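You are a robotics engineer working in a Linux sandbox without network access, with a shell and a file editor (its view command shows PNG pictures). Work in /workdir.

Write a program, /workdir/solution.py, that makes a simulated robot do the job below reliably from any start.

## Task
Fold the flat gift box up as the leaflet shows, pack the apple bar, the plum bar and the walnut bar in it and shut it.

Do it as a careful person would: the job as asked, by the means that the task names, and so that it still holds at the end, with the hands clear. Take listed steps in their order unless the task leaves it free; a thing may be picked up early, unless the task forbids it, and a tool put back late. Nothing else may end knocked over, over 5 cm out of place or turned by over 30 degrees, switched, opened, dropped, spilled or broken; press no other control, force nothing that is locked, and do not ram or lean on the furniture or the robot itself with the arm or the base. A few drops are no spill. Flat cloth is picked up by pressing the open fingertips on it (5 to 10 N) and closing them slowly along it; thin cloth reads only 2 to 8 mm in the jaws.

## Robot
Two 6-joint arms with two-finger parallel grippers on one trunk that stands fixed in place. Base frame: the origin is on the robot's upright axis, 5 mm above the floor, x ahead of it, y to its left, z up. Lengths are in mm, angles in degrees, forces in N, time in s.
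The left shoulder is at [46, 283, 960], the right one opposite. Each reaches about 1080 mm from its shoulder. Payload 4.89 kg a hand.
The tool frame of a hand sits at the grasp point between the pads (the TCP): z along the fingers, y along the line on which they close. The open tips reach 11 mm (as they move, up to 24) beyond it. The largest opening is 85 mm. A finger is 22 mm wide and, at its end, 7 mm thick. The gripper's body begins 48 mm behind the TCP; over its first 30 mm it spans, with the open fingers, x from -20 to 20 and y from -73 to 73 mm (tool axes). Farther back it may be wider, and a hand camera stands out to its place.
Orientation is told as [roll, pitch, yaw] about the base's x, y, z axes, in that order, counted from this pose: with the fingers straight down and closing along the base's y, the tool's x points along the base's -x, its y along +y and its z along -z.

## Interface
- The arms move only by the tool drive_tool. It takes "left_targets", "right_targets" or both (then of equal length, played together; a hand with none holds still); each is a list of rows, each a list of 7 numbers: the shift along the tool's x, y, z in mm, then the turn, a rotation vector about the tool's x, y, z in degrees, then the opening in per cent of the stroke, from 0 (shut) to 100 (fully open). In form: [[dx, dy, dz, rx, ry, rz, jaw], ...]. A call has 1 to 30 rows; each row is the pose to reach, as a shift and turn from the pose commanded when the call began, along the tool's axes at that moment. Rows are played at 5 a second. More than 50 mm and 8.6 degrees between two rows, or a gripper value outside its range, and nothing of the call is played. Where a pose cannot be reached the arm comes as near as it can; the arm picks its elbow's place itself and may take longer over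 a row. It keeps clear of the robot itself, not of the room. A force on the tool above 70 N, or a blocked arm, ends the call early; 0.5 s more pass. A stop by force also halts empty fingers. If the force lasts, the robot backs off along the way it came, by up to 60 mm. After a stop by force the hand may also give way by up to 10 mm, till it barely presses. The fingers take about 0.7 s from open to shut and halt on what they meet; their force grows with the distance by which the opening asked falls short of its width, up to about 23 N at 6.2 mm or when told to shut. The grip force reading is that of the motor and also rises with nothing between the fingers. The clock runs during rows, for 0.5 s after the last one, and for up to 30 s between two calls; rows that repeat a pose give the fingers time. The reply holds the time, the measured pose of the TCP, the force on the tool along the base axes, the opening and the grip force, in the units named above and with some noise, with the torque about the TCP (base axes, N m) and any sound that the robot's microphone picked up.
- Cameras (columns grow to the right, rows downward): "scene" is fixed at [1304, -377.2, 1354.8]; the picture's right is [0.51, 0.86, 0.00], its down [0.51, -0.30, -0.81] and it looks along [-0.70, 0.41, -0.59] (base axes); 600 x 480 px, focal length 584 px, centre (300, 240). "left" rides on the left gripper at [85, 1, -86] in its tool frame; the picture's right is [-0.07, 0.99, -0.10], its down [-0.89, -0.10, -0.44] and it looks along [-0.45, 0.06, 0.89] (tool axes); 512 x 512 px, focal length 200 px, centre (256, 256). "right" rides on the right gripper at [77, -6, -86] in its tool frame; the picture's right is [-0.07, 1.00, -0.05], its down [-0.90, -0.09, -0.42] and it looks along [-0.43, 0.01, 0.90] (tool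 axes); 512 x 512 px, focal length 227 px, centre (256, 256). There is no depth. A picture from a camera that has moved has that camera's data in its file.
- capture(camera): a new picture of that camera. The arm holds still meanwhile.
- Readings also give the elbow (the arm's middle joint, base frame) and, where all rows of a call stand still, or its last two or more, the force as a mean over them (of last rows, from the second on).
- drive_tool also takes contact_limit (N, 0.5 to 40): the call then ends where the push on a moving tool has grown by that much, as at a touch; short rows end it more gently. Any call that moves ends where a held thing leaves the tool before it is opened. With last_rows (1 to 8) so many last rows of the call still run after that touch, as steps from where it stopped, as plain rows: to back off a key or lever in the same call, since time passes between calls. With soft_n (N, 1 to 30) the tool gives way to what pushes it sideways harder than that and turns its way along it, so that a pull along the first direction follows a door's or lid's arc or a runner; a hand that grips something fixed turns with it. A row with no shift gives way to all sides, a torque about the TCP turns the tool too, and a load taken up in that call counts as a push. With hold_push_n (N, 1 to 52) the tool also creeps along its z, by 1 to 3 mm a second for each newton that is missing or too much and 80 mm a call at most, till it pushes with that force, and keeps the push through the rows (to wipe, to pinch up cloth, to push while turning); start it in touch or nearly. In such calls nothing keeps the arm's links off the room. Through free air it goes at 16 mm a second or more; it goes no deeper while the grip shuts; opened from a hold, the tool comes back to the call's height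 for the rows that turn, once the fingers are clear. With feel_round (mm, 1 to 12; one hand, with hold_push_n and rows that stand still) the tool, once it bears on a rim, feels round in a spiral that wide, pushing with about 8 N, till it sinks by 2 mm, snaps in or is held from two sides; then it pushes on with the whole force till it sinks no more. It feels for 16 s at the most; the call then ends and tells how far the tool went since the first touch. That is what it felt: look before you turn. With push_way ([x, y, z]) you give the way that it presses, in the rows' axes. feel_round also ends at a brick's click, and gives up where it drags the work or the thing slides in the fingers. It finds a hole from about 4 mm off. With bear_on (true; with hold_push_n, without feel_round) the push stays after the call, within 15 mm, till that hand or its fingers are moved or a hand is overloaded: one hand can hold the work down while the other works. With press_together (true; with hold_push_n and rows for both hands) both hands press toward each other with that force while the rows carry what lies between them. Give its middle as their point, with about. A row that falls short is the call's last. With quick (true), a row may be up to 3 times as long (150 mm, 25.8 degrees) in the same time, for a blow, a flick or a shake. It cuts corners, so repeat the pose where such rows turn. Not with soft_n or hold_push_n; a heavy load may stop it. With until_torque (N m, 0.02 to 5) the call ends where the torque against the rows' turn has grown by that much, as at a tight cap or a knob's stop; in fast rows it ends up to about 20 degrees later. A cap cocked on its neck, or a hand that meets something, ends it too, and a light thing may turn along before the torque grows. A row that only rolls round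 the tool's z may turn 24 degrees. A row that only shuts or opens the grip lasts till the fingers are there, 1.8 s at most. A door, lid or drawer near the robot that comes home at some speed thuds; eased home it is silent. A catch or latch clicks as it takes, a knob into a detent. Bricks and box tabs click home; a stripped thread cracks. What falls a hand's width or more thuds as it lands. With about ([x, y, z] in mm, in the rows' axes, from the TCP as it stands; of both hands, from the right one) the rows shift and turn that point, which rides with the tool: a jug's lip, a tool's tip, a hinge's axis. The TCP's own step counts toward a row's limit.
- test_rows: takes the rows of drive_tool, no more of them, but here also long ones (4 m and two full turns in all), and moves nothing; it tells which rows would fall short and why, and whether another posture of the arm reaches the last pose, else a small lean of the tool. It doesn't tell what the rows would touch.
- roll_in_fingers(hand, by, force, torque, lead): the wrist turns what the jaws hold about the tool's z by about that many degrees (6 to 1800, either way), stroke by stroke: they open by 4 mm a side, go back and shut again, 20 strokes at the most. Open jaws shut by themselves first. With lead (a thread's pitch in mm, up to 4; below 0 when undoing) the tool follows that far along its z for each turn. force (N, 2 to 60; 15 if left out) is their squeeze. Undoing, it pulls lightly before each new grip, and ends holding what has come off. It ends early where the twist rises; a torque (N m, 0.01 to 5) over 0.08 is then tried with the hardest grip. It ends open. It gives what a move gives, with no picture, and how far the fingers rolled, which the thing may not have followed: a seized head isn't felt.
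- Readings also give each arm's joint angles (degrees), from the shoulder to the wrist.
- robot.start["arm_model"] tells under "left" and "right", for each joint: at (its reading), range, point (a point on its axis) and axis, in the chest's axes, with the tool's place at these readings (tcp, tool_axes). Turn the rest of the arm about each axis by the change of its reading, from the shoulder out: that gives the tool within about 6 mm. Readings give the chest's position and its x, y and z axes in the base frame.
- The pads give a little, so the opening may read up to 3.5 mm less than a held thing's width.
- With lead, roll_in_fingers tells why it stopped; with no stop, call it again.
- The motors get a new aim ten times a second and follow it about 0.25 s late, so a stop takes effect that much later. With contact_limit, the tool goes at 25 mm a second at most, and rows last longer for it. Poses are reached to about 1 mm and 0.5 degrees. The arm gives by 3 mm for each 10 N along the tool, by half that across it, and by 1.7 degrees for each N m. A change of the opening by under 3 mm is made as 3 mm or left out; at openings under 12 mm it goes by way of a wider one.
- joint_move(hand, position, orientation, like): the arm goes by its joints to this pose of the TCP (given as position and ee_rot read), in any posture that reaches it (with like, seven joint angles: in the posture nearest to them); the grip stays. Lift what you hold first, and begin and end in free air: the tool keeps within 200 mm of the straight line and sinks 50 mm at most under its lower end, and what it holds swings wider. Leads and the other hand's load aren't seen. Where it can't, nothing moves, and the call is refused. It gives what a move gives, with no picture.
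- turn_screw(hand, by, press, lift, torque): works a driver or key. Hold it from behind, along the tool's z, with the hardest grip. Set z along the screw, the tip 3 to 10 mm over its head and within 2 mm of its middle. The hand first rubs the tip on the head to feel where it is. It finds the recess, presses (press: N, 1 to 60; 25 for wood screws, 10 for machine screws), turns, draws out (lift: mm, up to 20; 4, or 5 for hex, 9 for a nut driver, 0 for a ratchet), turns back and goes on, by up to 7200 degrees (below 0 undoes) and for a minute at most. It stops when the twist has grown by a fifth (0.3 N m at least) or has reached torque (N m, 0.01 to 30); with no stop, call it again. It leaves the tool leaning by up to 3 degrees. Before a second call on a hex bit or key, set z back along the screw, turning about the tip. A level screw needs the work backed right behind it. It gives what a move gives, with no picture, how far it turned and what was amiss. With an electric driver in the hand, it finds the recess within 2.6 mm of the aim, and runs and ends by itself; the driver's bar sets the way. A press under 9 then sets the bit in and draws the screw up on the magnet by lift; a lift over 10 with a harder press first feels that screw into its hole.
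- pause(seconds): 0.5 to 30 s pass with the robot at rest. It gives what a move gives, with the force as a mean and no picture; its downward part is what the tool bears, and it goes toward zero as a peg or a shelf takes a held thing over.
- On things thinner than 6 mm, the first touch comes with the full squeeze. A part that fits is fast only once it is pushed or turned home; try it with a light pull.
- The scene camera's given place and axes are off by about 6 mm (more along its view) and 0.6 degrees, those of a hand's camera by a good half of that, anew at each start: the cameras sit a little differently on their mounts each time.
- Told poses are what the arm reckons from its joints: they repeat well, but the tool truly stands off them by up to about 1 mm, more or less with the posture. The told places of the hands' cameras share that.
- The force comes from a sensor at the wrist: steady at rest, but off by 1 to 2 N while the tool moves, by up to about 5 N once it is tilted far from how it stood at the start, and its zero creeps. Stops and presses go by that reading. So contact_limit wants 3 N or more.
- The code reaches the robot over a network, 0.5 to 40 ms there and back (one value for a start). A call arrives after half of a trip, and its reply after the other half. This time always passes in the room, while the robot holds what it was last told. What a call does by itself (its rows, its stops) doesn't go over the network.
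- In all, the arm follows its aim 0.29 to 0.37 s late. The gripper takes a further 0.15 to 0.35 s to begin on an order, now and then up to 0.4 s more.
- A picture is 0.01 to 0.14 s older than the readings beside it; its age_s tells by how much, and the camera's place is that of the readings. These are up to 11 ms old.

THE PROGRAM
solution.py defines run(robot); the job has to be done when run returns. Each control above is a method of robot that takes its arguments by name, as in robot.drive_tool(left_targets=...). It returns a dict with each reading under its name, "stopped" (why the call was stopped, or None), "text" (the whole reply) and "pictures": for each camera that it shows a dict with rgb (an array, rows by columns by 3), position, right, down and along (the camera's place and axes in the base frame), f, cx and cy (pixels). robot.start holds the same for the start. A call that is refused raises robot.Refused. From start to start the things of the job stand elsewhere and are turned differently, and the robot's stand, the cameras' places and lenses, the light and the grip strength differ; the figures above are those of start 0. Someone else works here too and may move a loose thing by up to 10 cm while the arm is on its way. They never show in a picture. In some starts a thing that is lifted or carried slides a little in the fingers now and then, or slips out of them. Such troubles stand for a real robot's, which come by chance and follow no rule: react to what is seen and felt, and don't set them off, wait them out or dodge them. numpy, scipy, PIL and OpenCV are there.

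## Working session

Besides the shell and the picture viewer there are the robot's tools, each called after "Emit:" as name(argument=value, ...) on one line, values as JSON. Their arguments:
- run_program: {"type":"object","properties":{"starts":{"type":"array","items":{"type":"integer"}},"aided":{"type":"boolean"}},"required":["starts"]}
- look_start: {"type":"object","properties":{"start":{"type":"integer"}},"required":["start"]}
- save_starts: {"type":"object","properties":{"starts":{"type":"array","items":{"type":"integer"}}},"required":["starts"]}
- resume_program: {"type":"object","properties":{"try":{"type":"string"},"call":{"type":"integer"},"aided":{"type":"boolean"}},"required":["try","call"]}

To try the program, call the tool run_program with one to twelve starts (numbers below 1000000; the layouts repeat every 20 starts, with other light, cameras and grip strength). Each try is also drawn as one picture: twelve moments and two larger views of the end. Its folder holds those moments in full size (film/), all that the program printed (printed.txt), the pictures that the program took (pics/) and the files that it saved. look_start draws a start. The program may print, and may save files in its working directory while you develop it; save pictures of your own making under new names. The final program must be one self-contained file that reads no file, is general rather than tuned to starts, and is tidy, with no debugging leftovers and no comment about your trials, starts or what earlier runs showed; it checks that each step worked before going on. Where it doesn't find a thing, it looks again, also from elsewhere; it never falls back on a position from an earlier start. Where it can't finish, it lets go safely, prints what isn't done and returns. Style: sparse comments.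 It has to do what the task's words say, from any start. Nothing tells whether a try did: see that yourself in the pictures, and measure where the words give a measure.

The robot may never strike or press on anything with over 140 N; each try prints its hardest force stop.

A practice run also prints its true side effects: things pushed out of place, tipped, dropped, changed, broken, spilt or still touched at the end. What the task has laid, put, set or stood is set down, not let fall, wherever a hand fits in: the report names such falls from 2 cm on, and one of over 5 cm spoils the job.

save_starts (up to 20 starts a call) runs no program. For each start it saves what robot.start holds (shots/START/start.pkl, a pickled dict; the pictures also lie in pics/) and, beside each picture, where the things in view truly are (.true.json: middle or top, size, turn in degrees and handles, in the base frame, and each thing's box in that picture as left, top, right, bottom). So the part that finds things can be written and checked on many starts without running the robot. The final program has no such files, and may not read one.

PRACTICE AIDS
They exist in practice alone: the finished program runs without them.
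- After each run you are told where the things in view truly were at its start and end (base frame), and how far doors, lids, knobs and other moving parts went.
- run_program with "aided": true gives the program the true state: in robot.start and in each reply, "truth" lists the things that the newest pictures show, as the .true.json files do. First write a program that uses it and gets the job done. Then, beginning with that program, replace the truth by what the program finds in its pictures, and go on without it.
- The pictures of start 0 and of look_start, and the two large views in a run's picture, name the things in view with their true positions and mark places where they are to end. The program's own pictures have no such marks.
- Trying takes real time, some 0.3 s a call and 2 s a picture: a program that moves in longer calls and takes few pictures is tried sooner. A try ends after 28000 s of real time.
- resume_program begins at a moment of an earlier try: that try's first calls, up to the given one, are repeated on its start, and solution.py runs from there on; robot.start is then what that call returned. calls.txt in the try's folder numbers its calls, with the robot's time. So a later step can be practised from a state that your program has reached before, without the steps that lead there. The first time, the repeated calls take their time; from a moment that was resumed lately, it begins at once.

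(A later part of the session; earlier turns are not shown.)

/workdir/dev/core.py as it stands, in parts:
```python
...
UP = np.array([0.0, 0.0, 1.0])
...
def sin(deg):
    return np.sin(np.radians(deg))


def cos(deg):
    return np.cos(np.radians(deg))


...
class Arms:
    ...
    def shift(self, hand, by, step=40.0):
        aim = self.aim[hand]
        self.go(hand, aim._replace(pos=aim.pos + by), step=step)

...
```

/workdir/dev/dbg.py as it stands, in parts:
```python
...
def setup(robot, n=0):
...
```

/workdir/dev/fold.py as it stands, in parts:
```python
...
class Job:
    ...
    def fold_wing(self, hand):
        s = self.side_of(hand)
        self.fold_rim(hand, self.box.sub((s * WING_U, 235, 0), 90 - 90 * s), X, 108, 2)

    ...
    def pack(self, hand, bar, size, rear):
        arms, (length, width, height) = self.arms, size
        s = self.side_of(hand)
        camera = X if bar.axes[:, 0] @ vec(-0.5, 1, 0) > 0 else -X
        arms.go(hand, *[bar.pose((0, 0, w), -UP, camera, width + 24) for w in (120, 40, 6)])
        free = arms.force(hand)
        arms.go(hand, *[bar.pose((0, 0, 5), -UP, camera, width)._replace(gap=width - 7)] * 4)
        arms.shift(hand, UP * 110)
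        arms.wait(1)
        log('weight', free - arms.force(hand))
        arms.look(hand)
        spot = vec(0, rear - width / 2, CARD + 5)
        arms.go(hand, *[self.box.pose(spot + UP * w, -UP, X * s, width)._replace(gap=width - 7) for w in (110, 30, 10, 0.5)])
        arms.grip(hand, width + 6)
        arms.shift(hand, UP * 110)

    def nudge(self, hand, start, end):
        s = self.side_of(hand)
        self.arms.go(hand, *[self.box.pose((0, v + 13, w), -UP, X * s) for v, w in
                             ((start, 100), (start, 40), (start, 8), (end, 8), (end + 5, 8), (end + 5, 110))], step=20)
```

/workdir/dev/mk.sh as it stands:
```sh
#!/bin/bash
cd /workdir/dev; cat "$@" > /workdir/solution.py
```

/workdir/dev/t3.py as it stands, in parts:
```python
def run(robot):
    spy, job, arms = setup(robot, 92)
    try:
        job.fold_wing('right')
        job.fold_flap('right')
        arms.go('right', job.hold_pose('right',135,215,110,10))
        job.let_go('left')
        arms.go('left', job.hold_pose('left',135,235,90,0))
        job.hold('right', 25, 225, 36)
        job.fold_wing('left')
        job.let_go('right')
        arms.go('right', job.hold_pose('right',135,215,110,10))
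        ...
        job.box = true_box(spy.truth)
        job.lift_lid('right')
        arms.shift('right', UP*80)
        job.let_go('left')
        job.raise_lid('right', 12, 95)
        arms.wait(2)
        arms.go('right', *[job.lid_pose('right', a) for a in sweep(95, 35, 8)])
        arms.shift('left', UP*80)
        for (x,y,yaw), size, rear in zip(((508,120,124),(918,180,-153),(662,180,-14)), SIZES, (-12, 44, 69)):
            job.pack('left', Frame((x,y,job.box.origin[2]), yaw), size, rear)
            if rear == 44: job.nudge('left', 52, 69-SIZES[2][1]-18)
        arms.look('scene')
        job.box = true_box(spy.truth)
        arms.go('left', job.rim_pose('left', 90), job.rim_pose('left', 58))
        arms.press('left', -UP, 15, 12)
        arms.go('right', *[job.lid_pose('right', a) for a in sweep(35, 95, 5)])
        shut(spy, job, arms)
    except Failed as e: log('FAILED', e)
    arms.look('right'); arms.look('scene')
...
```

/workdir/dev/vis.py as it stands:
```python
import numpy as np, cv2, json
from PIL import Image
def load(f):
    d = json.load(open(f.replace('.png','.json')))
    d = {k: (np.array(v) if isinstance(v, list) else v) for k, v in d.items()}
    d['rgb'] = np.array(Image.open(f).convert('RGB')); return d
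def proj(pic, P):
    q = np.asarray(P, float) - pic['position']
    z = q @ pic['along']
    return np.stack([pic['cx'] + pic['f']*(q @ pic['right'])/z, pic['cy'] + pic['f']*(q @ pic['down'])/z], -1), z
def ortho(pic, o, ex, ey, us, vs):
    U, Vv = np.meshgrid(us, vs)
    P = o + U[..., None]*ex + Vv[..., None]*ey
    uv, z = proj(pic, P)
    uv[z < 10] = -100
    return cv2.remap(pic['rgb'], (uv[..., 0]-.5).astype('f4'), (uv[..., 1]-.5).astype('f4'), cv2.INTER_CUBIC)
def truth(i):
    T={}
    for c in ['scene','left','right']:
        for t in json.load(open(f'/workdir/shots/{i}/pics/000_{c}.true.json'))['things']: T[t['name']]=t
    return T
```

```bash
cd /workdir && dev/lg 1 | grep -v 'pry.*|$\|edge\|pack.*|$'
```

```text
11:27:25
runs/026_start0
93 pry 205s r(132,235,1) F(-0,-0,0) | B(0,-0,2,-0d) LBE=93 RBE=92 LS=90 RS=89 IW=101 LFE=90 WT=78
96 pry 212s r(115,237,28) F(17,0,9) | RW=44
97 fold_rim 215s r(82,236,29) F(4,-0,2) | RW=102
98 fold_rim 217s l(-18,199,6) F(-6,-3,35) g48 r(81,236,29) F(3,-0,2) |
99 fold_rim 219s r(112,236,21) F(0,-0,0) | RW=57
100 fold_rim 220s r(112,235,71) F(0,-0,-0) |
104 pry 231s r(22,336,29) F(2,13,9) | FLAP=48
105 fold_rim 234s r(20,281,8) F(0,1,3) | FLAP=168
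106 fold_rim 241s l(-18,199,6) F(-5,-3,35) g48 r(20,281,8) F(-0,0,2) | FLAP=169
107 fold_rim 243s r(20,314,29) F(-0,-0,0) | FLAP=100
108 fold_rim 244s r(20,315,79) F(0,0,-0) |
109 run 247s r(123,216,111) F(0,-0,0) g45 |
111 run 250s l(-126,231,85) F(-0,0,0) g45 | RFE=90
119 pry 266s l(-118,233,21) F(-22,1,5) | B(3,1,2,-0d) LW=31
120 fold_rim 268s l(-85,232,24) F(-6,-0,2) | LW=91
121 fold_rim 271s l(-85,232,24) F(-6,-0,2) r(19,227,6) F(8,-5,30) g47 |
122 fold_rim 273s l(-115,231,16) F(-0,0,-0) | LW=50
123 fold_rim 275s l(-115,231,66) F(-0,0,-0) |
125 run 277s r(124,215,111) F(0,-0,0) g45 |
126 run 279s l(-91,97,108) F(-1,1,-0) g46 |
130 run cap scene |
131 lift_lid 285s r(35,296,17) F(-0,-0,-0) g40 | B(0,-0,2,-0d)
132 lift_lid 287s r(35,295,18) F(-1,-2,0) g3 | FLAP=96
133 lift_lid 290s r(35,193,182) F(1,-1,-3) g3 | FLAP=94 LID=11 BW=47
134 lift_lid 294s l(-28,-2,6) F(-4,-3,35) g22 r(34,193,182) F(1,-1,-2) g3 |
135 lift_lid 295s r(34,271,101) F(-2,0,0) g3 | FLAP=97 LID=2 BW=23
136 lift_lid 298s r(34,272,100) F(-0,-0,0) g30 | LID=-1 BW=16
137 lift_lid 299s r(34,240,153) F(-0,-0,-0) g30 |
138 run 300s r(34,239,234) F(-0,-0,-0) g30 |
140 raise_lid 304s l(-45,-85,53) F(-0,-0,3) |
141 raise_lid 305s l(-45,-86,52) F(-1,-1,13) |
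142 raise_lid 306s l(-44,-85,52) F(-1,-3,17) | FW=90
143 raise_lid 311s r(25,316,23) F(-0,0,0) |
144 raise_lid 315s r(24,87,191) F(0,0,-0) | LID=11
145 run 318s l(-44,-85,52) F(-2,-1,17) r(24,88,191) F(-0,0,0) |
146 run 320s r(24,272,101) F(0,-0,0) | LID=-0
147 run 322s l(-44,-85,123) F(-0,0,-0) | FW=90 BW=35
149 pack 326s l(-204,-3,0) F(-0,-0,2) g34 | a(-202,-3,8,-152d)
150 pack 328s l(-203,-3,108) F(-0,-0,-1) g34 | a(-200,-3,117,-152d)
weight [ 0.3 -0.2  1.8]
153 pack 332s l(-0,-30,3) F(0,1,1) g34 | a(2,-31,11,180d)
154 pack 335s l(-0,-30,4) F(-0,0,0) g41 | B(0,-3,2,-0d) a(2,-34,11,180d) BW=34
156 pack 340s l(-216,410,0) F(-0,0,-0) g58 | B(-124,25,2,-22d) a(-121,-9,11,160d) LID=-2 LW=39 BW=30
157 pack 343s l(-216,410,0) F(-0,0,0) g34 | p(-217,412,8,-70d)
158 pack 344s l(-215,409,109) F(-0,0,-1) g34 | p(-216,411,118,-70d)
weight [0.  0.3 0.7]
161 pack 350s l(0,24,13) F(2,2,8) g74 | B(-115,16,2,-35d) a(-119,-20,11,147d) p(-2,13,48,10d,tilt53) RBE=114 BW=31 LW=42
162 pack 357s l(0,24,15) F(-1,0,3) g73 | p(-1,13,48,8d,tilt51) RBE=113
163 pack 358s l(-0,24,104) F(-0,0,-0) g42 | p(11,5,39,-2d,tilt38) RBE=92 stopped in row 3 (left hand): the held thing left the tool
165 nudge 363s l(-0,33,109) F(-0,0,-0) | B(-119,4,2,-40d) a(-126,-33,11,142d) p(14,-30,8,32d) BW=21
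168 pack 370s l(-243,160,114) F(-0,0,-1) g35 | w(-244,160,118,69d)
weight [ 0.2 -1.   1.4]
171 pack 375s l(1,51,10) F(1,0,5) g35 | B(-117,4,2,-40d) a(-123,-32,11,142d) w(2,51,15,-0d,tilt1) RBE=111 BW=-0 RS=92 RW=10 LID=0
172 pack 377s l(1,51,11) F(-0,0,-0) g41 | B(-117,2,2,-41d) a(-124,-34,11,141d) w(0,49,15,-1d,tilt5) RBE=110 RW=26
174 run cap scene |
175 run 381s l(-44,-83,57) F(-1,-0,-0) | B(0,-0,2,-0d)
176 run 382s l(-44,-83,54) F(-0,-0,4) |
177 run 383s l(-44,-82,54) F(0,-1,12) |
178 run 387s r(24,87,193) F(0,-0,-0) |
179 run 389s r(87,18,157) F(0,-0,0) g44 |
180 run cap left |
181 run 390s l(-44,-83,56) F(-0,-0,-0) |
182 run 391s l(-154,-83,96) F(-0,0,-0) |
183 run 396s l(-88,18,156) F(-1,-0,-0) g44 |
184 run cap scene |
185 run 398s l(-58,18,156) F(-0,-0,-0) g44 r(58,18,156) F(0,-0,0) g44 |
186 run cap scene |
187 run 400s l(-58,-1,136) F(-0,-0,-0) g44 r(58,-2,136) F(0,-1,-0) g44 |
188 run 401s l(-56,-13,106) F(-1,-0,-0) g44 r(57,-13,107) F(0,-1,-0) g44 |
189 run 402s l(-55,-11,79) F(-0,-0,-0) g44 r(55,-10,79) F(0,-1,0) g44 |
190 run 404s l(-55,-11,69) F(-0,-0,-1) g44 r(55,-11,69) F(0,-1,-0) g44 |
191 run 406s l(-55,-12,62) F(-1,-1,2) g44 r(55,-12,62) F(0,-1,0) g44 |
192 run cap scene |
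193 run 407s l(-72,-12,61) F(-0,-0,-0) g44 r(71,-13,62) F(0,-1,0) g44 | the left forearm leant on something, up to 5 N
194 run 408s l(-71,-21,38) F(-1,-0,-0) g44 r(70,-21,38) F(1,-1,0) g44 | the left forearm leant on something, up to 5 N
195 run 410s l(-171,-22,98) F(-0,-0,-0) g44 r(171,-22,98) F(0,-0,-0) g44 |
196 run 425s l(-171,-21,98) F(-0,-0,-0) g44 r(170,-22,98) F(0,-0,-0) g44 |
197 run cap right |
198 run cap scene |
```

```bash
cd /workdir && python3 - <<'E'
s=open('dev/fold.py').read()
s=s.replace("for w in (120, 40, 6)]","for w in (190, 40, 6)]").replace("arms.shift(hand, UP * 110)","arms.shift(hand, UP * 185)").replace("for w in (110, 30, 10, 0.5)]","for w in (185, 30, 10, 0.5)]").replace("(end + 5, 110))], step=20","(end + 5, 190))], step=20")
open('dev/fold.py','w').write(s)
s=open('dev/t3.py').read()
a=s.index("        job.fold_wing('right')"); b=s.index("        for (x,y,yaw)")
s=s[:a]+"        arms.shift('left', UP*70)\n"+s[b:]
s=s.replace("setup(robot, 92)","setup(robot, 147)").replace("(-12, 44, 69)","(-7, 46, 69)").replace("rear == 44: job.nudge('left', 52","rear == 46: job.nudge('left', 53")
open('dev/t3.py','w').write(s)
E
cd dev && ./mk.sh core.py fold.py dbg.py t4.py t3.py
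```

```text
(no output)
```

Emit:
resume_program(try="026_start0", call=147, aided=true)

```text
start 0: the program ran to its end; ended at 426 s after 54 calls; force stops 0; side effects: none; picture: runs/027_start0/film.png
truly, at the start (base frame, mm): flat gift box middle [617.0, -68.0, 737.0], turned -83.0 degrees; apple bar middle [508.0, 120.0, 743.0], turned 124.0 degrees; flat gift box inside top [618.0, -68.0, 738.0], turned -83.0 degrees; plum bar middle [918.0, 180.0, 743.0], turned -153.0 degrees; walnut bar middle [662.0, 180.0, 743.0], turned -14.0 degrees; flat gift box right side middle [629.0, -173.0, 737.0], turned to 0.0 degrees (shut 90.0, open 0.0); flat gift box right front ear middle [517.0, -186.0, 737.0], turned to -0.0 degrees (shut 90.0, open 0.0); leaflet middle [653.0, 361.0, 868.0], turned 11.0 degrees; flat gift box right back ear middle [738.0, -160.0, 737.0], turned to 0.0 degrees (shut 90.0, open 0.0); flat gift box front wall middle [507.0, -81.0, 737.0], turned to -0.0 degrees (shut 90.0, open 0.0); flat gift box wall top middle [480.0, -84.0, 737.0], turned to -0.0 degrees (shut 90.0, open 0.0); flat gift box inner wall middle [453.0, -87.0, 737.0], turned to 0.0 degrees (shut 90.0, open 0.0); flat gift box back wall middle [727.0, -55.0, 737.0], turned to -0.0 degrees (shut 90.0, open 0.0); flat gift box right lid wing middle [846.0, -138.0, 737.0], turned to 0.0 degrees (shut 90.0, open 0.0); flat gift box left side middle [605.0, 37.0, 737.0], turned to 0.0 degrees (shut 90.0, open 0.0); flat gift box left front ear middle [493.0, 24.0, 737.0], turned to -0.0 degrees (shut 90.0, open 0.0)
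truly, at the end (base frame, mm): flat gift box middle [545.0, -82.0, 737.0], turned -83.0 degrees; apple bar middle [510.0, -87.0, 746.0], turned 97.0 degrees; flat gift box inside top [546.0, -82.0, 738.0], turned -83.0 degrees; plum bar middle [545.0, -81.0, 746.0], turned -83.0 degrees; walnut bar middle [599.0, -77.0, 746.0], turned -82.0 degrees; flat gift box right lid wing middle [555.0, -159.0, 766.0], turned to 87.6 degrees (shut 90.0, open 0.0); flat gift box right side middle [554.0, -163.0, 761.0], turned to 89.1 degrees (shut 90.0, open 0.0); flat gift box left lid wing middle [536.0, -5.0, 766.0], turned to 87.7 degrees (shut 90.0, open 0.0); flat gift box left side middle [535.0, -1.0, 761.0], turned to 89.4 degrees (shut 90.0, open 0.0); flat gift box right front ear middle [468.0, -144.0, 761.0], turned to 89.6 degrees (shut 90.0, open 0.0); flat gift box left front ear middle [455.0, -40.0, 761.0], turned to 89.6 degrees (shut 90.0, open 0.0); flat gift box right back ear middle [633.0, -127.0, 761.0], turned to 91.8 degrees (shut 90.0, open 0.0); flat gift box lid middle [549.0, -82.0, 785.0], turned to 89.3 degrees (shut 90.0, open 0.0); flat gift box wall top middle [462.0, -92.0, 786.0], turned to 77.8 degrees (shut 90.0, open 0.0); flat gift box left back ear middle [620.0, -18.0, 761.0], turned to 90.2 degrees (shut 90.0, open 0.0); flat gift box lid flap middle [471.0, -91.0, 766.0], turned to 97.0 degrees (shut 90.0, open 0.0)
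truly, parts that move: flat gift box right side turns from 90 (shut) to 0 (open) degrees: 0 at the start, 0 to 89.2 on the way, 89.1 at the end; flat gift box right front ear turns from 90 (shut) to 0 (open) degrees: -0 at the start, -0 to 89.6 on the way, 89.6 at the end; flat gift box right back ear turns from 90 (shut) to 0 (open) degrees: 0 at the start, 0 to 92 on the way, 91.8 at the end; flat gift box front wall turns from 90 (shut) to 0 (open) degrees: -0 at the start, -0 to 89.6 on the way, 89.5 at the end; flat gift box wall top turns from 90 (shut) to 0 (open) degrees: -0 at the start, -0 to 77.9 on the way, 77.8 at the end; flat gift box inner wall turns from 90 (shut) to 0 (open) degrees: 0 at the start, 0 to 101.2 on the way, 101.2 at the end; flat gift box back wall turns from 90 (shut) to 0 (open) degrees: -0 at the start, -0.1 to 90.6 on the way, 90.6 at the end; flat gift box right lid wing turns from 90 (shut) to 0 (open) degrees: 0 at the start, 0 to 108.3 on the way, 87.6 at the end
```

```bash
cd /workdir && dev/lg 1 | grep -v 'pry.*|$\|edge\|pack.*|$'
```

```text
11:33:11
runs/027_start0
148 run 323s l(-45,-86,193) F(-0,0,-0) | B(0,0,2,-0d) FLAP=97 RW=57 LW=50 WT=78 IW=101 BW=35 LS=90 RBE=92 LBE=93 RS=89
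151 pack 331s l(-203,-1,191) F(-0,-0,-1) g34 | a(-202,-1,194,-153d)
weight [ 0.  -0.1  0.5]
153 pack cap left | FW=90
154 pack 335s l(0,-25,9) F(-0,0,-1) g34 | a(1,-26,12,180d)
159 pack 347s l(-211,413,190) F(-0,0,-1) g34 | p(-211,414,194,-70d)
weight [0.4 0.3 1.1]
162 pack 353s l(-0,27,9) F(-0,0,-1) g34 | p(-1,27,13,-0d)
163 pack 354s l(-0,27,10) F(-0,0,-0) g41 | p(-1,27,11,-0d)
165 nudge 361s l(-0,32,190) F(-0,1,-1) | B(-0,-4,2,-0d) a(0,-33,11,180d) p(-1,3,11,-0d)
168 pack 369s l(-243,159,190) F(-0,0,-1) g34 | w(-244,160,193,69d)
weight [-0.1  0.   1.1]
171 pack 374s l(0,50,9) F(-0,0,-1) g34 | w(1,51,12,1d)
172 pack 375s l(0,50,10) F(-0,0,-0) g41 | a(1,-36,11,180d) p(-1,-1,11,-0d)
174 run cap scene |
175 run 379s l(-45,-84,59) F(-0,-0,-0) | B(-0,1,2,0d)
176 run 380s l(-45,-84,54) F(-0,-0,1) |
177 run 381s l(-45,-84,53) F(-2,-0,10) |
178 run 382s l(-45,-83,53) F(-2,-1,12) |
179 run 386s r(24,86,191) F(0,1,0) | LID=7 BW=89
180 run 387s r(87,18,156) F(-1,0,0) g44 | LID=31
181 run cap left | LFE=90
182 run 388s l(-45,-84,55) F(-0,-0,-0) |
183 run 390s l(-155,-84,96) F(-0,-0,-0) |
184 run 394s l(-87,18,157) F(-0,1,-0) g44 | B(1,-2,2,-1d) w(2,53,11,0d) BW=91
185 run cap scene |
186 run 396s l(-61,17,157) F(-7,0,-0) g46 r(60,19,156) F(6,-1,2) g46 | B(4,-3,2,0d) a(5,-34,11,-180d) p(3,0,11,0d) w(4,51,11,1d) RW=107 LW=84 LID=30
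187 run cap scene |
188 run 398s l(-59,-2,137) F(-6,-0,1) g46 r(59,-1,136) F(4,-0,1) g46 | RW=108 LW=86 LID=44
189 run 400s l(-58,-14,108) F(-2,0,-0) g45 r(58,-13,106) F(2,-0,0) g46 | B(4,0,2,0d) a(4,-32,11,-180d) p(2,2,11,0d) w(4,54,11,1d) RW=107 LW=87 LID=65 RBE=91 stopped in row 4 (left hand): the held thin
190 run 401s l(-58,-14,107) F(-5,-1,1) g45 r(58,-13,106) F(4,-0,0) g46 |
191 run 402s l(-57,-11,80) F(-4,-1,1) g45 r(56,-11,79) F(3,-1,0) g46 | B(3,13,2,0d) a(4,-19,11,-180d) p(2,15,11,0d) w(3,69,11,1d) LID=76 RBE=89
192 run 404s l(-57,-11,69) F(-4,0,-0) g45 r(55,-11,70) F(4,-1,0) g46 | B(3,15,2,0d) w(3,71,11,1d) LID=80
193 run 405s l(-56,-12,62) F(-4,-0,1) g46 r(55,-12,62) F(4,-1,1) g46 | LID=83
194 run cap scene |
195 run 406s l(-71,-12,61) F(-1,0,-0) g44 r(71,-12,61) F(-0,-1,0) g44 | RW=87 stopped in row 2 (left hand): the held thing left the tool
196 run 407s l(-71,-12,62) F(-0,0,-0) g44 r(72,-12,61) F(-0,-1,0) g44 |
197 run 409s l(-71,-21,39) F(-0,0,0) g44 r(70,-22,39) F(-0,-0,1) g44 | LID=89 RBE=92
198 run 410s l(-170,-22,98) F(-0,0,-0) g44 r(171,-22,98) F(-0,-1,0) g44 | LBE=90
199 run 426s l(-170,-21,98) F(-0,0,-0) g44 r(171,-22,98) F(-0,-1,0) g44 |
200 run cap right | RFE=90
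201 run cap scene |
```

View /workdir/runs/027_start0/film.png

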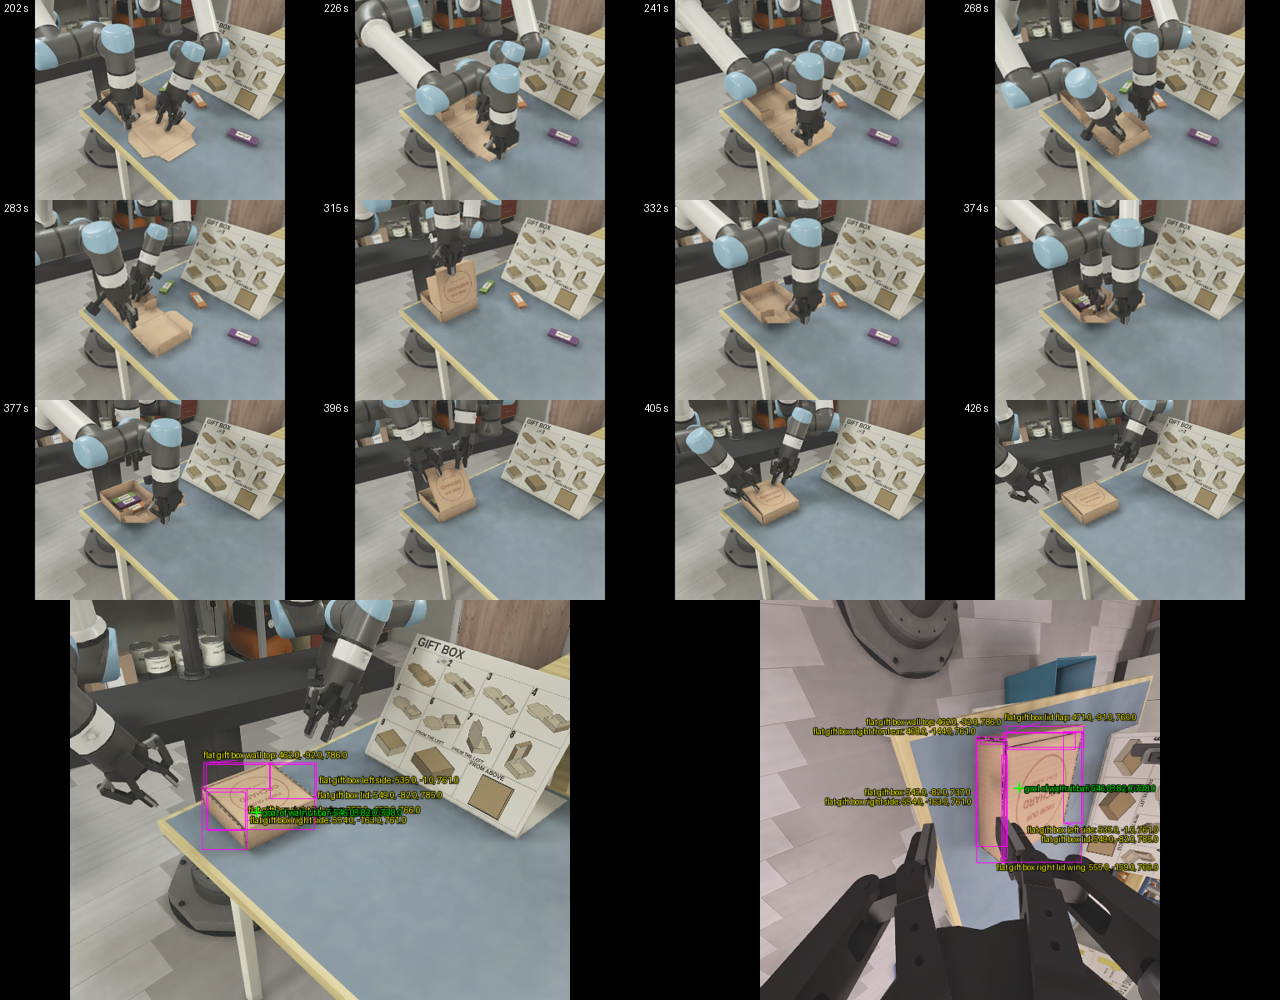

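```bash
cd /workdir && cp dev/fold.py dev/fold_v1.py && python3 - <<'E'
import pickle, numpy as np, sys
sys.path.insert(0,'dev')
from vis import *
s=pickle.load(open('shots/0/start.pkl','rb'))
print([k for k in s])
for h in ('left','right'):
    m=s['arm_model'][h]
    print(h, {k:v for k,v in m.items() if k!='joints'})
    for j in m.get('joints',[]): print(j)
for i in range(20):
    T=truth(i); s=pickle.load(open(f'shots/{i}/start.pkl','rb'))
    b=T.get('flat gift box'); L=T.get('leaflet')
    print(i, b['centre'], b['yaw'], 'leaf', L and (L['centre'][:2], L['yaw']), 'bars', [tuple(map(int,T[n]['centre'][:2])) for n in T if n.endswith(' bar')], [n for n in T if 'box' not in n and 'bar' not in n and n!='leaflet'], np.round(s['left_position']), np.round(s['right_position']))
print(truth(0)['leaflet'])
E
```

```text
['stopped', 'text', 'time_s', 'left_position', 'left_ee_rot', 'left_wrist_force', 'left_ft_torque', 'left_finger_gap', 'left_grasp_force', 'left_joint angles', 'left_elbow', 'right_position', 'right_ee_rot', 'right_wrist_force', 'right_ft_torque', 'right_finger_gap', 'right_grasp_force', 'right_joint angles', 'right_elbow', 'chest position', 'chest axes', 'pictures', 'arm_model']
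left {'at': [5.84, 6.23, 0.0, 96.58, 102.82, 90.05, 5.81], 'range': [[-170.0, 170.0], [-95.0, 112.0], [0.0, 0.0], [2.0, 164.0], [-66.0, 273.0], [-170.0, 170.0], [-175.0, 175.0]], 'point': [[60.0, 420.0, 0.0], [46.0, 282.7, 0.0], [46.0, 282.7, 0.0], [105.2, 408.3, 422.5], [485.4, 369.5, 335.6], [472.5, 243.1, 335.6], [572.0, 233.0, 235.6]], 'axis': [[0.0, 0.0, -1.0], [0.1017, 0.9948, 0.0], [0.0, 0.0, 0.0], [0.1017, 0.9948, 0.0], [-0.1017, -0.9948, 0.0], [0.9948, -0.1017, 0.0003], [-0.0003, -0.0008, 1.0]], 'slides': [False, False, False, False, False, False, False], 'tcp': [572.1, 233.2, 93.6], 'tool_axes': [[-1.0, 0.0005, -0.0003], [0.0005, 1.0, 0.0008], [0.0003, 0.0008, -1.0]]}
right {'at': [2.84, 12.27, 0.0, 100.69, 112.98, 90.02, 2.84], 'range': [[-170.0, 170.0], [-95.0, 112.0], [0.0, 0.0], [2.0, 164.0], [-66.0, 273.0], [-170.0, 170.0], [-175.0, 175.0]], 'point': [[60.0, -420.0, 0.0], [53.2, -282.2, 0.0], [53.2, -282.2, 0.0], [149.9, -408.5, 415.3], [510.4, -390.6, 262.4], [504.1, -263.8, 262.4], [604.0, -258.9, 162.4]], 'axis': [[0.0, 0.0, 1.0], [-0.0496, 0.9988, 0.0], [0.0, 0.0, 0.0], [-0.0496, 0.9988, 0.0], [0.0496, -0.9988, 0.0], [-0.9988, -0.0496, -0.0004], [0.0004, -0.0003, -1.0]], 'slides': [False, False, False, False, False, False, False], 'tcp': [604.0, -258.9, 20.4], 'tool_axes': [[-1.0, -0.0001, -0.0004], [-0.0001, 1.0, -0.0003], [0.0004, -0.0003, -1.0]]}
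0 [617.0, -68.0, 737.0] -83.0 leaf ([653.0, 361.0], 11.0) bars [(508, 120), (918, 180), (662, 180)] [] [ 572.  233. 1054.] [ 604. -259.  980.]
1 [708.0, -16.0, 749.0] -73.0 leaf ([575.0, 405.0], 8.0) bars [(531, 221), (721, 227), (433, 154)] [] [ 631.  397. 1027.] [ 557.  -68. 1055.]
2 [625.0, -230.0, 751.0] 85.0 leaf ([658.0, 130.0], -14.0) bars [(457, -8), (604, -49), (853, -88)] [] [ 621.  160. 1051.] [ 577. -493. 1027.]
3 [510.0, -74.0, 742.0] -153.0 leaf ([709.0, 237.0], -27.0) bars [(639, 59), (526, 163), (720, -5)] [] [555. 226. 990.] [ 529. -186. 1018.]
4 [680.0, -235.0, 746.0] -89.0 leaf ([654.0, 181.0], -14.0) bars [(536, -10), (915, -20), (814, -30)] [] [ 540.  151. 1071.] [ 620. -364.  992.]
5 [480.0, -259.0, 747.0] -80.0 leaf ([630.0, 150.0], -8.0) bars [(624, -68), (366, 36), (751, -66)] [] [ 553.   93. 1050.] [ 561. -503. 1026.]
6 [668.0, -134.0, 737.0] 68.0 leaf ([793.0, 275.0], -32.0) bars [(897, -22), (528, 188), (678, 126)] [] [ 655.  218. 1010.] [ 524. -197. 1064.]
7 [564.0, -34.0, 741.0] -103.0 leaf ([554.0, 384.0], 13.0) bars [(587, 174), (746, 202), (494, 213)] [] [ 539.  372. 1055.] [ 625. -219. 1051.]
8 [423.0, -217.0, 748.0] -105.0 leaf ([599.0, 164.0], -16.0) bars [(453, 5), (786, -59), (618, -29)] [] [ 546.  126. 1088.] [ 683. -418. 1075.]
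9 [658.0, -171.0, 743.0] -89.0 leaf ([701.0, 211.0], -2.0) bars [(549, 22), (652, 35), (883, 18)] [] [ 544.  134. 1075.] [ 667. -379. 1003.]
10 [672.0, -142.0, 737.0] -50.0 leaf ([612.0, 298.0], 11.0) bars [(774, 172), (671, 85), (463, 65)] [] [512. 229. 969.] [ 603. -195. 1006.]
11 [548.0, -312.0, 738.0] -100.0 leaf ([672.0, 117.0], -8.0) bars [(699, -55), (512, -19), (909, -127)] [] [ 676.  149. 1003.] [ 490. -395. 1027.]
12 [610.0, -245.0, 744.0] -109.0 leaf ([709.0, 132.0], -6.0) bars [(818, -75), (682, -20), (483, -17)] [] [ 554.   89. 1050.] [ 553. -445. 1035.]
13 [523.0, -177.0, 744.0] -133.0 leaf ([642.0, 228.0], -9.0) bars [(694, -9), (499, 58), (612, 71)] [] [ 658.  251. 1042.] [ 672. -400.  975.]
14 [625.0, -200.0, 740.0] -104.0 leaf ([775.0, 190.0], -6.0) bars [(549, 32), (780, 20), (665, 4)] [] [ 634.  226. 1004.] [ 643. -277. 1061.]
15 [377.0, -64.0, 739.0] -73.0 leaf ([511.0, 327.0], 1.0) bars [(514, 144), (781, 73), (628, 162)] [] [548. 344. 980.] [ 638. -246. 1000.]
16 [671.0, -94.0, 740.0] -89.0 leaf ([638.0, 310.0], 5.0) bars [(466, 148), (623, 125), (768, 143)] [] [ 658.  421. 1037.] [ 565. -257. 1068.]
17 [638.0, -97.0, 732.0] -99.0 leaf ([685.0, 331.0], -2.0) bars [(474, 144), (781, 149), (606, 123)] [] [614. 303. 975.] [ 647. -305.  976.]
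18 [548.0, -170.0, 740.0] -105.0 leaf ([690.0, 184.0], -12.0) bars [(569, 24), (818, -31), (436, 95)] [] [580. 251. 991.] [ 597. -367.  983.]
19 [658.0, 47.0, 747.0] -93.0 leaf ([605.0, 422.0], 12.0) bars [(444, 226), (606, 258), (835, 303)] [] [ 635.  473. 1049.] [ 552.  -98. 1033.]
{'name': 'leaflet', 'centre': [653.0, 361.0, 868.0], 'size': [420.0, 193.0, 265.0], 'yaw': 11.0, 'tilt': 0, 'foot_top_z': [735.0, 1001.0]}
```

```bash
cd /workdir && cat > dev/top.py <<'E'
import sys; sys.path.insert(0,'/workdir/dev')
from vis import *
def tile(i):
    T=truth(i); z=T['flat gift box']['foot_top_z'][0]
    xs=np.arange(1200,100,-3.2); ys=np.arange(600,-600,-3.2)
    out=None
    for c in ('right','left','scene'):
        p=load(f'/workdir/shots/{i}/pics/000_{c}.png')
        o=ortho(p,np.array([0,0,z]),np.array([0,1.,0]),np.array([1.,0,0]),ys,xs)
        if out is None: out=o
        else:
            m=(o.max(2)>75)|(out.max(2)==0); out[m]=o[m]
    out=np.ascontiguousarray(out)
    P=lambda x,y:(int((600-y)/3.2),int((1200-x)/3.2))
    for x in (300,600,900): cv2.line(out,P(x,600),P(x,-600),(255,255,255),1)
    cv2.line(out,P(100,0),P(1200,0),(255,255,255),1)
    L=T['leaflet']; a=np.radians(L['yaw']); R=np.array([[np.cos(a),-np.sin(a)],[np.sin(a),np.cos(a)]])
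    cv2.polylines(out,[np.array([P(*(L['centre'][:2]+R@np.array(q))) for q in ((210,96),(210,-96),(-210,-96),(-210,96))])],True,(255,0,0),1)
    for y,c in ((420,(0,255,0)),(-420,(0,255,255))): cv2.circle(out,P(60,y),int(925/3.2),c,1)
    cv2.putText(out,str(i),(5,20),0,.7,(255,255,0),2)
    return out
ids=list(map(int,sys.argv[1:]))
Image.fromarray(np.vstack([np.hstack([tile(i) for i in ids[k:k+5]]) for k in range(0,len(ids),5)])).save('/tmp/m.png')
E
rm -f /tmp/m.png; python3 dev/top.py $(seq 0 19)
```

```text
(no output)
```

View /tmp/m.png

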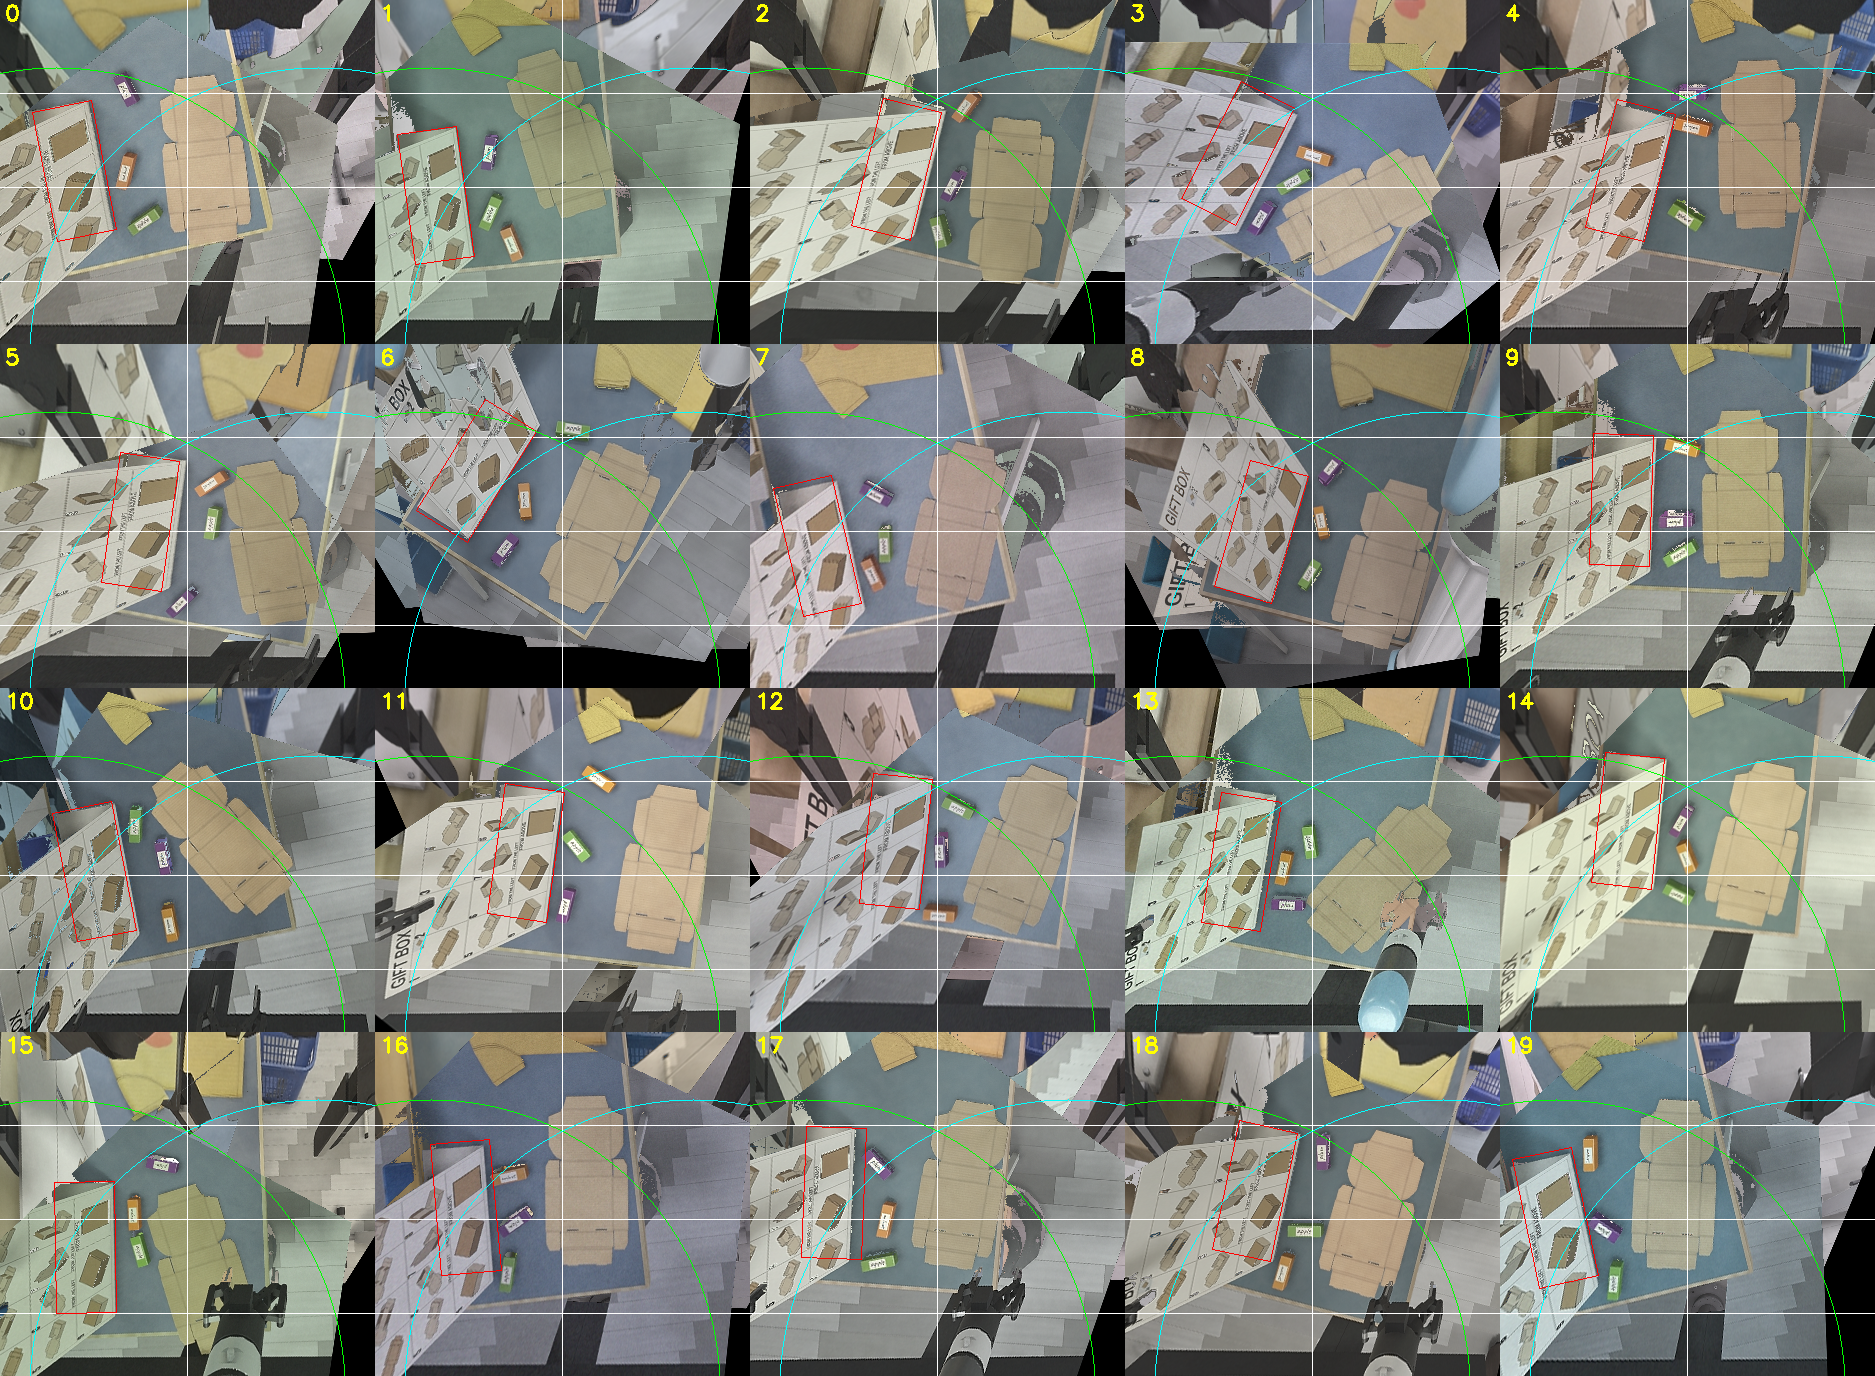

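```bash
cd /workdir && rm -f /tmp/m.png; python3 - <<'E'
import sys; sys.path.insert(0,'dev')
from vis import *
ims=[]
for i,c in ((0,'scene'),(6,'scene'),(8,'scene'),(3,'scene'),(4,'left'),(13,'left')):
    T=truth(i); L=T['leaflet']; p=load(f'shots/{i}/pics/000_{c}.png'); a=np.radians(L['yaw'])
    R=np.array([[np.cos(a),-np.sin(a),0],[np.sin(a),np.cos(a),0],[0,0,1]]); o=np.array([*L['centre'][:2],L['foot_top_z'][0]])
    im=p['rgb'].copy()
    for y,col in ((96,(255,0,0)),(38,(0,0,255))):
        P=o+np.array([(210,-96,0),(-210,-96,0),(-210,y,265),(210,y,265)])@R.T
        uv,z=proj(p,P); cv2.polylines(im,[uv.round().astype('i4')],True,col,1)
    ims.append(cv2.resize(im,(600,480)))
Image.fromarray(np.vstack([np.hstack(ims[:3]),np.hstack(ims[3:])])).save('/tmp/m.png')
print({tuple(truth(i)['leaflet']['size']) for i in range(40)})
print({(tuple(t['size']),t['tilt']) for i in range(40) for n,t in truth(i).items() if n.endswith(' bar')})
E
```

```text
{(420.0, 193.0, 265.0)}
{((107.0, 36.0, 16.0), 0), ((106.0, 36.0, 17.0), 0), ((95.0, 32.0, 18.0), 0), ((100.0, 34.0, 17.0), 0), ((106.0, 36.0, 18.0), 0), ((103.0, 35.0, 18.0), 0), ((108.0, 37.0, 18.0), 0), ((101.0, 34.0, 17.0), 0), ((99.0, 34.0, 18.0), 0), ((93.0, 32.0, 18.0), 0), ((100.0, 34.0, 18.0), 0), ((107.0, 37.0, 18.0), 0), ((105.0, 36.0, 16.0), 0), ((104.0, 35.0, 17.0), 0), ((104.0, 35.0, 18.0), 0), ((102.0, 35.0, 16.0), 0), ((96.0, 33.0, 18.0), 0), ((103.0, 35.0, 16.0), 0), ((99.0, 34.0, 17.0), 0)}
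```

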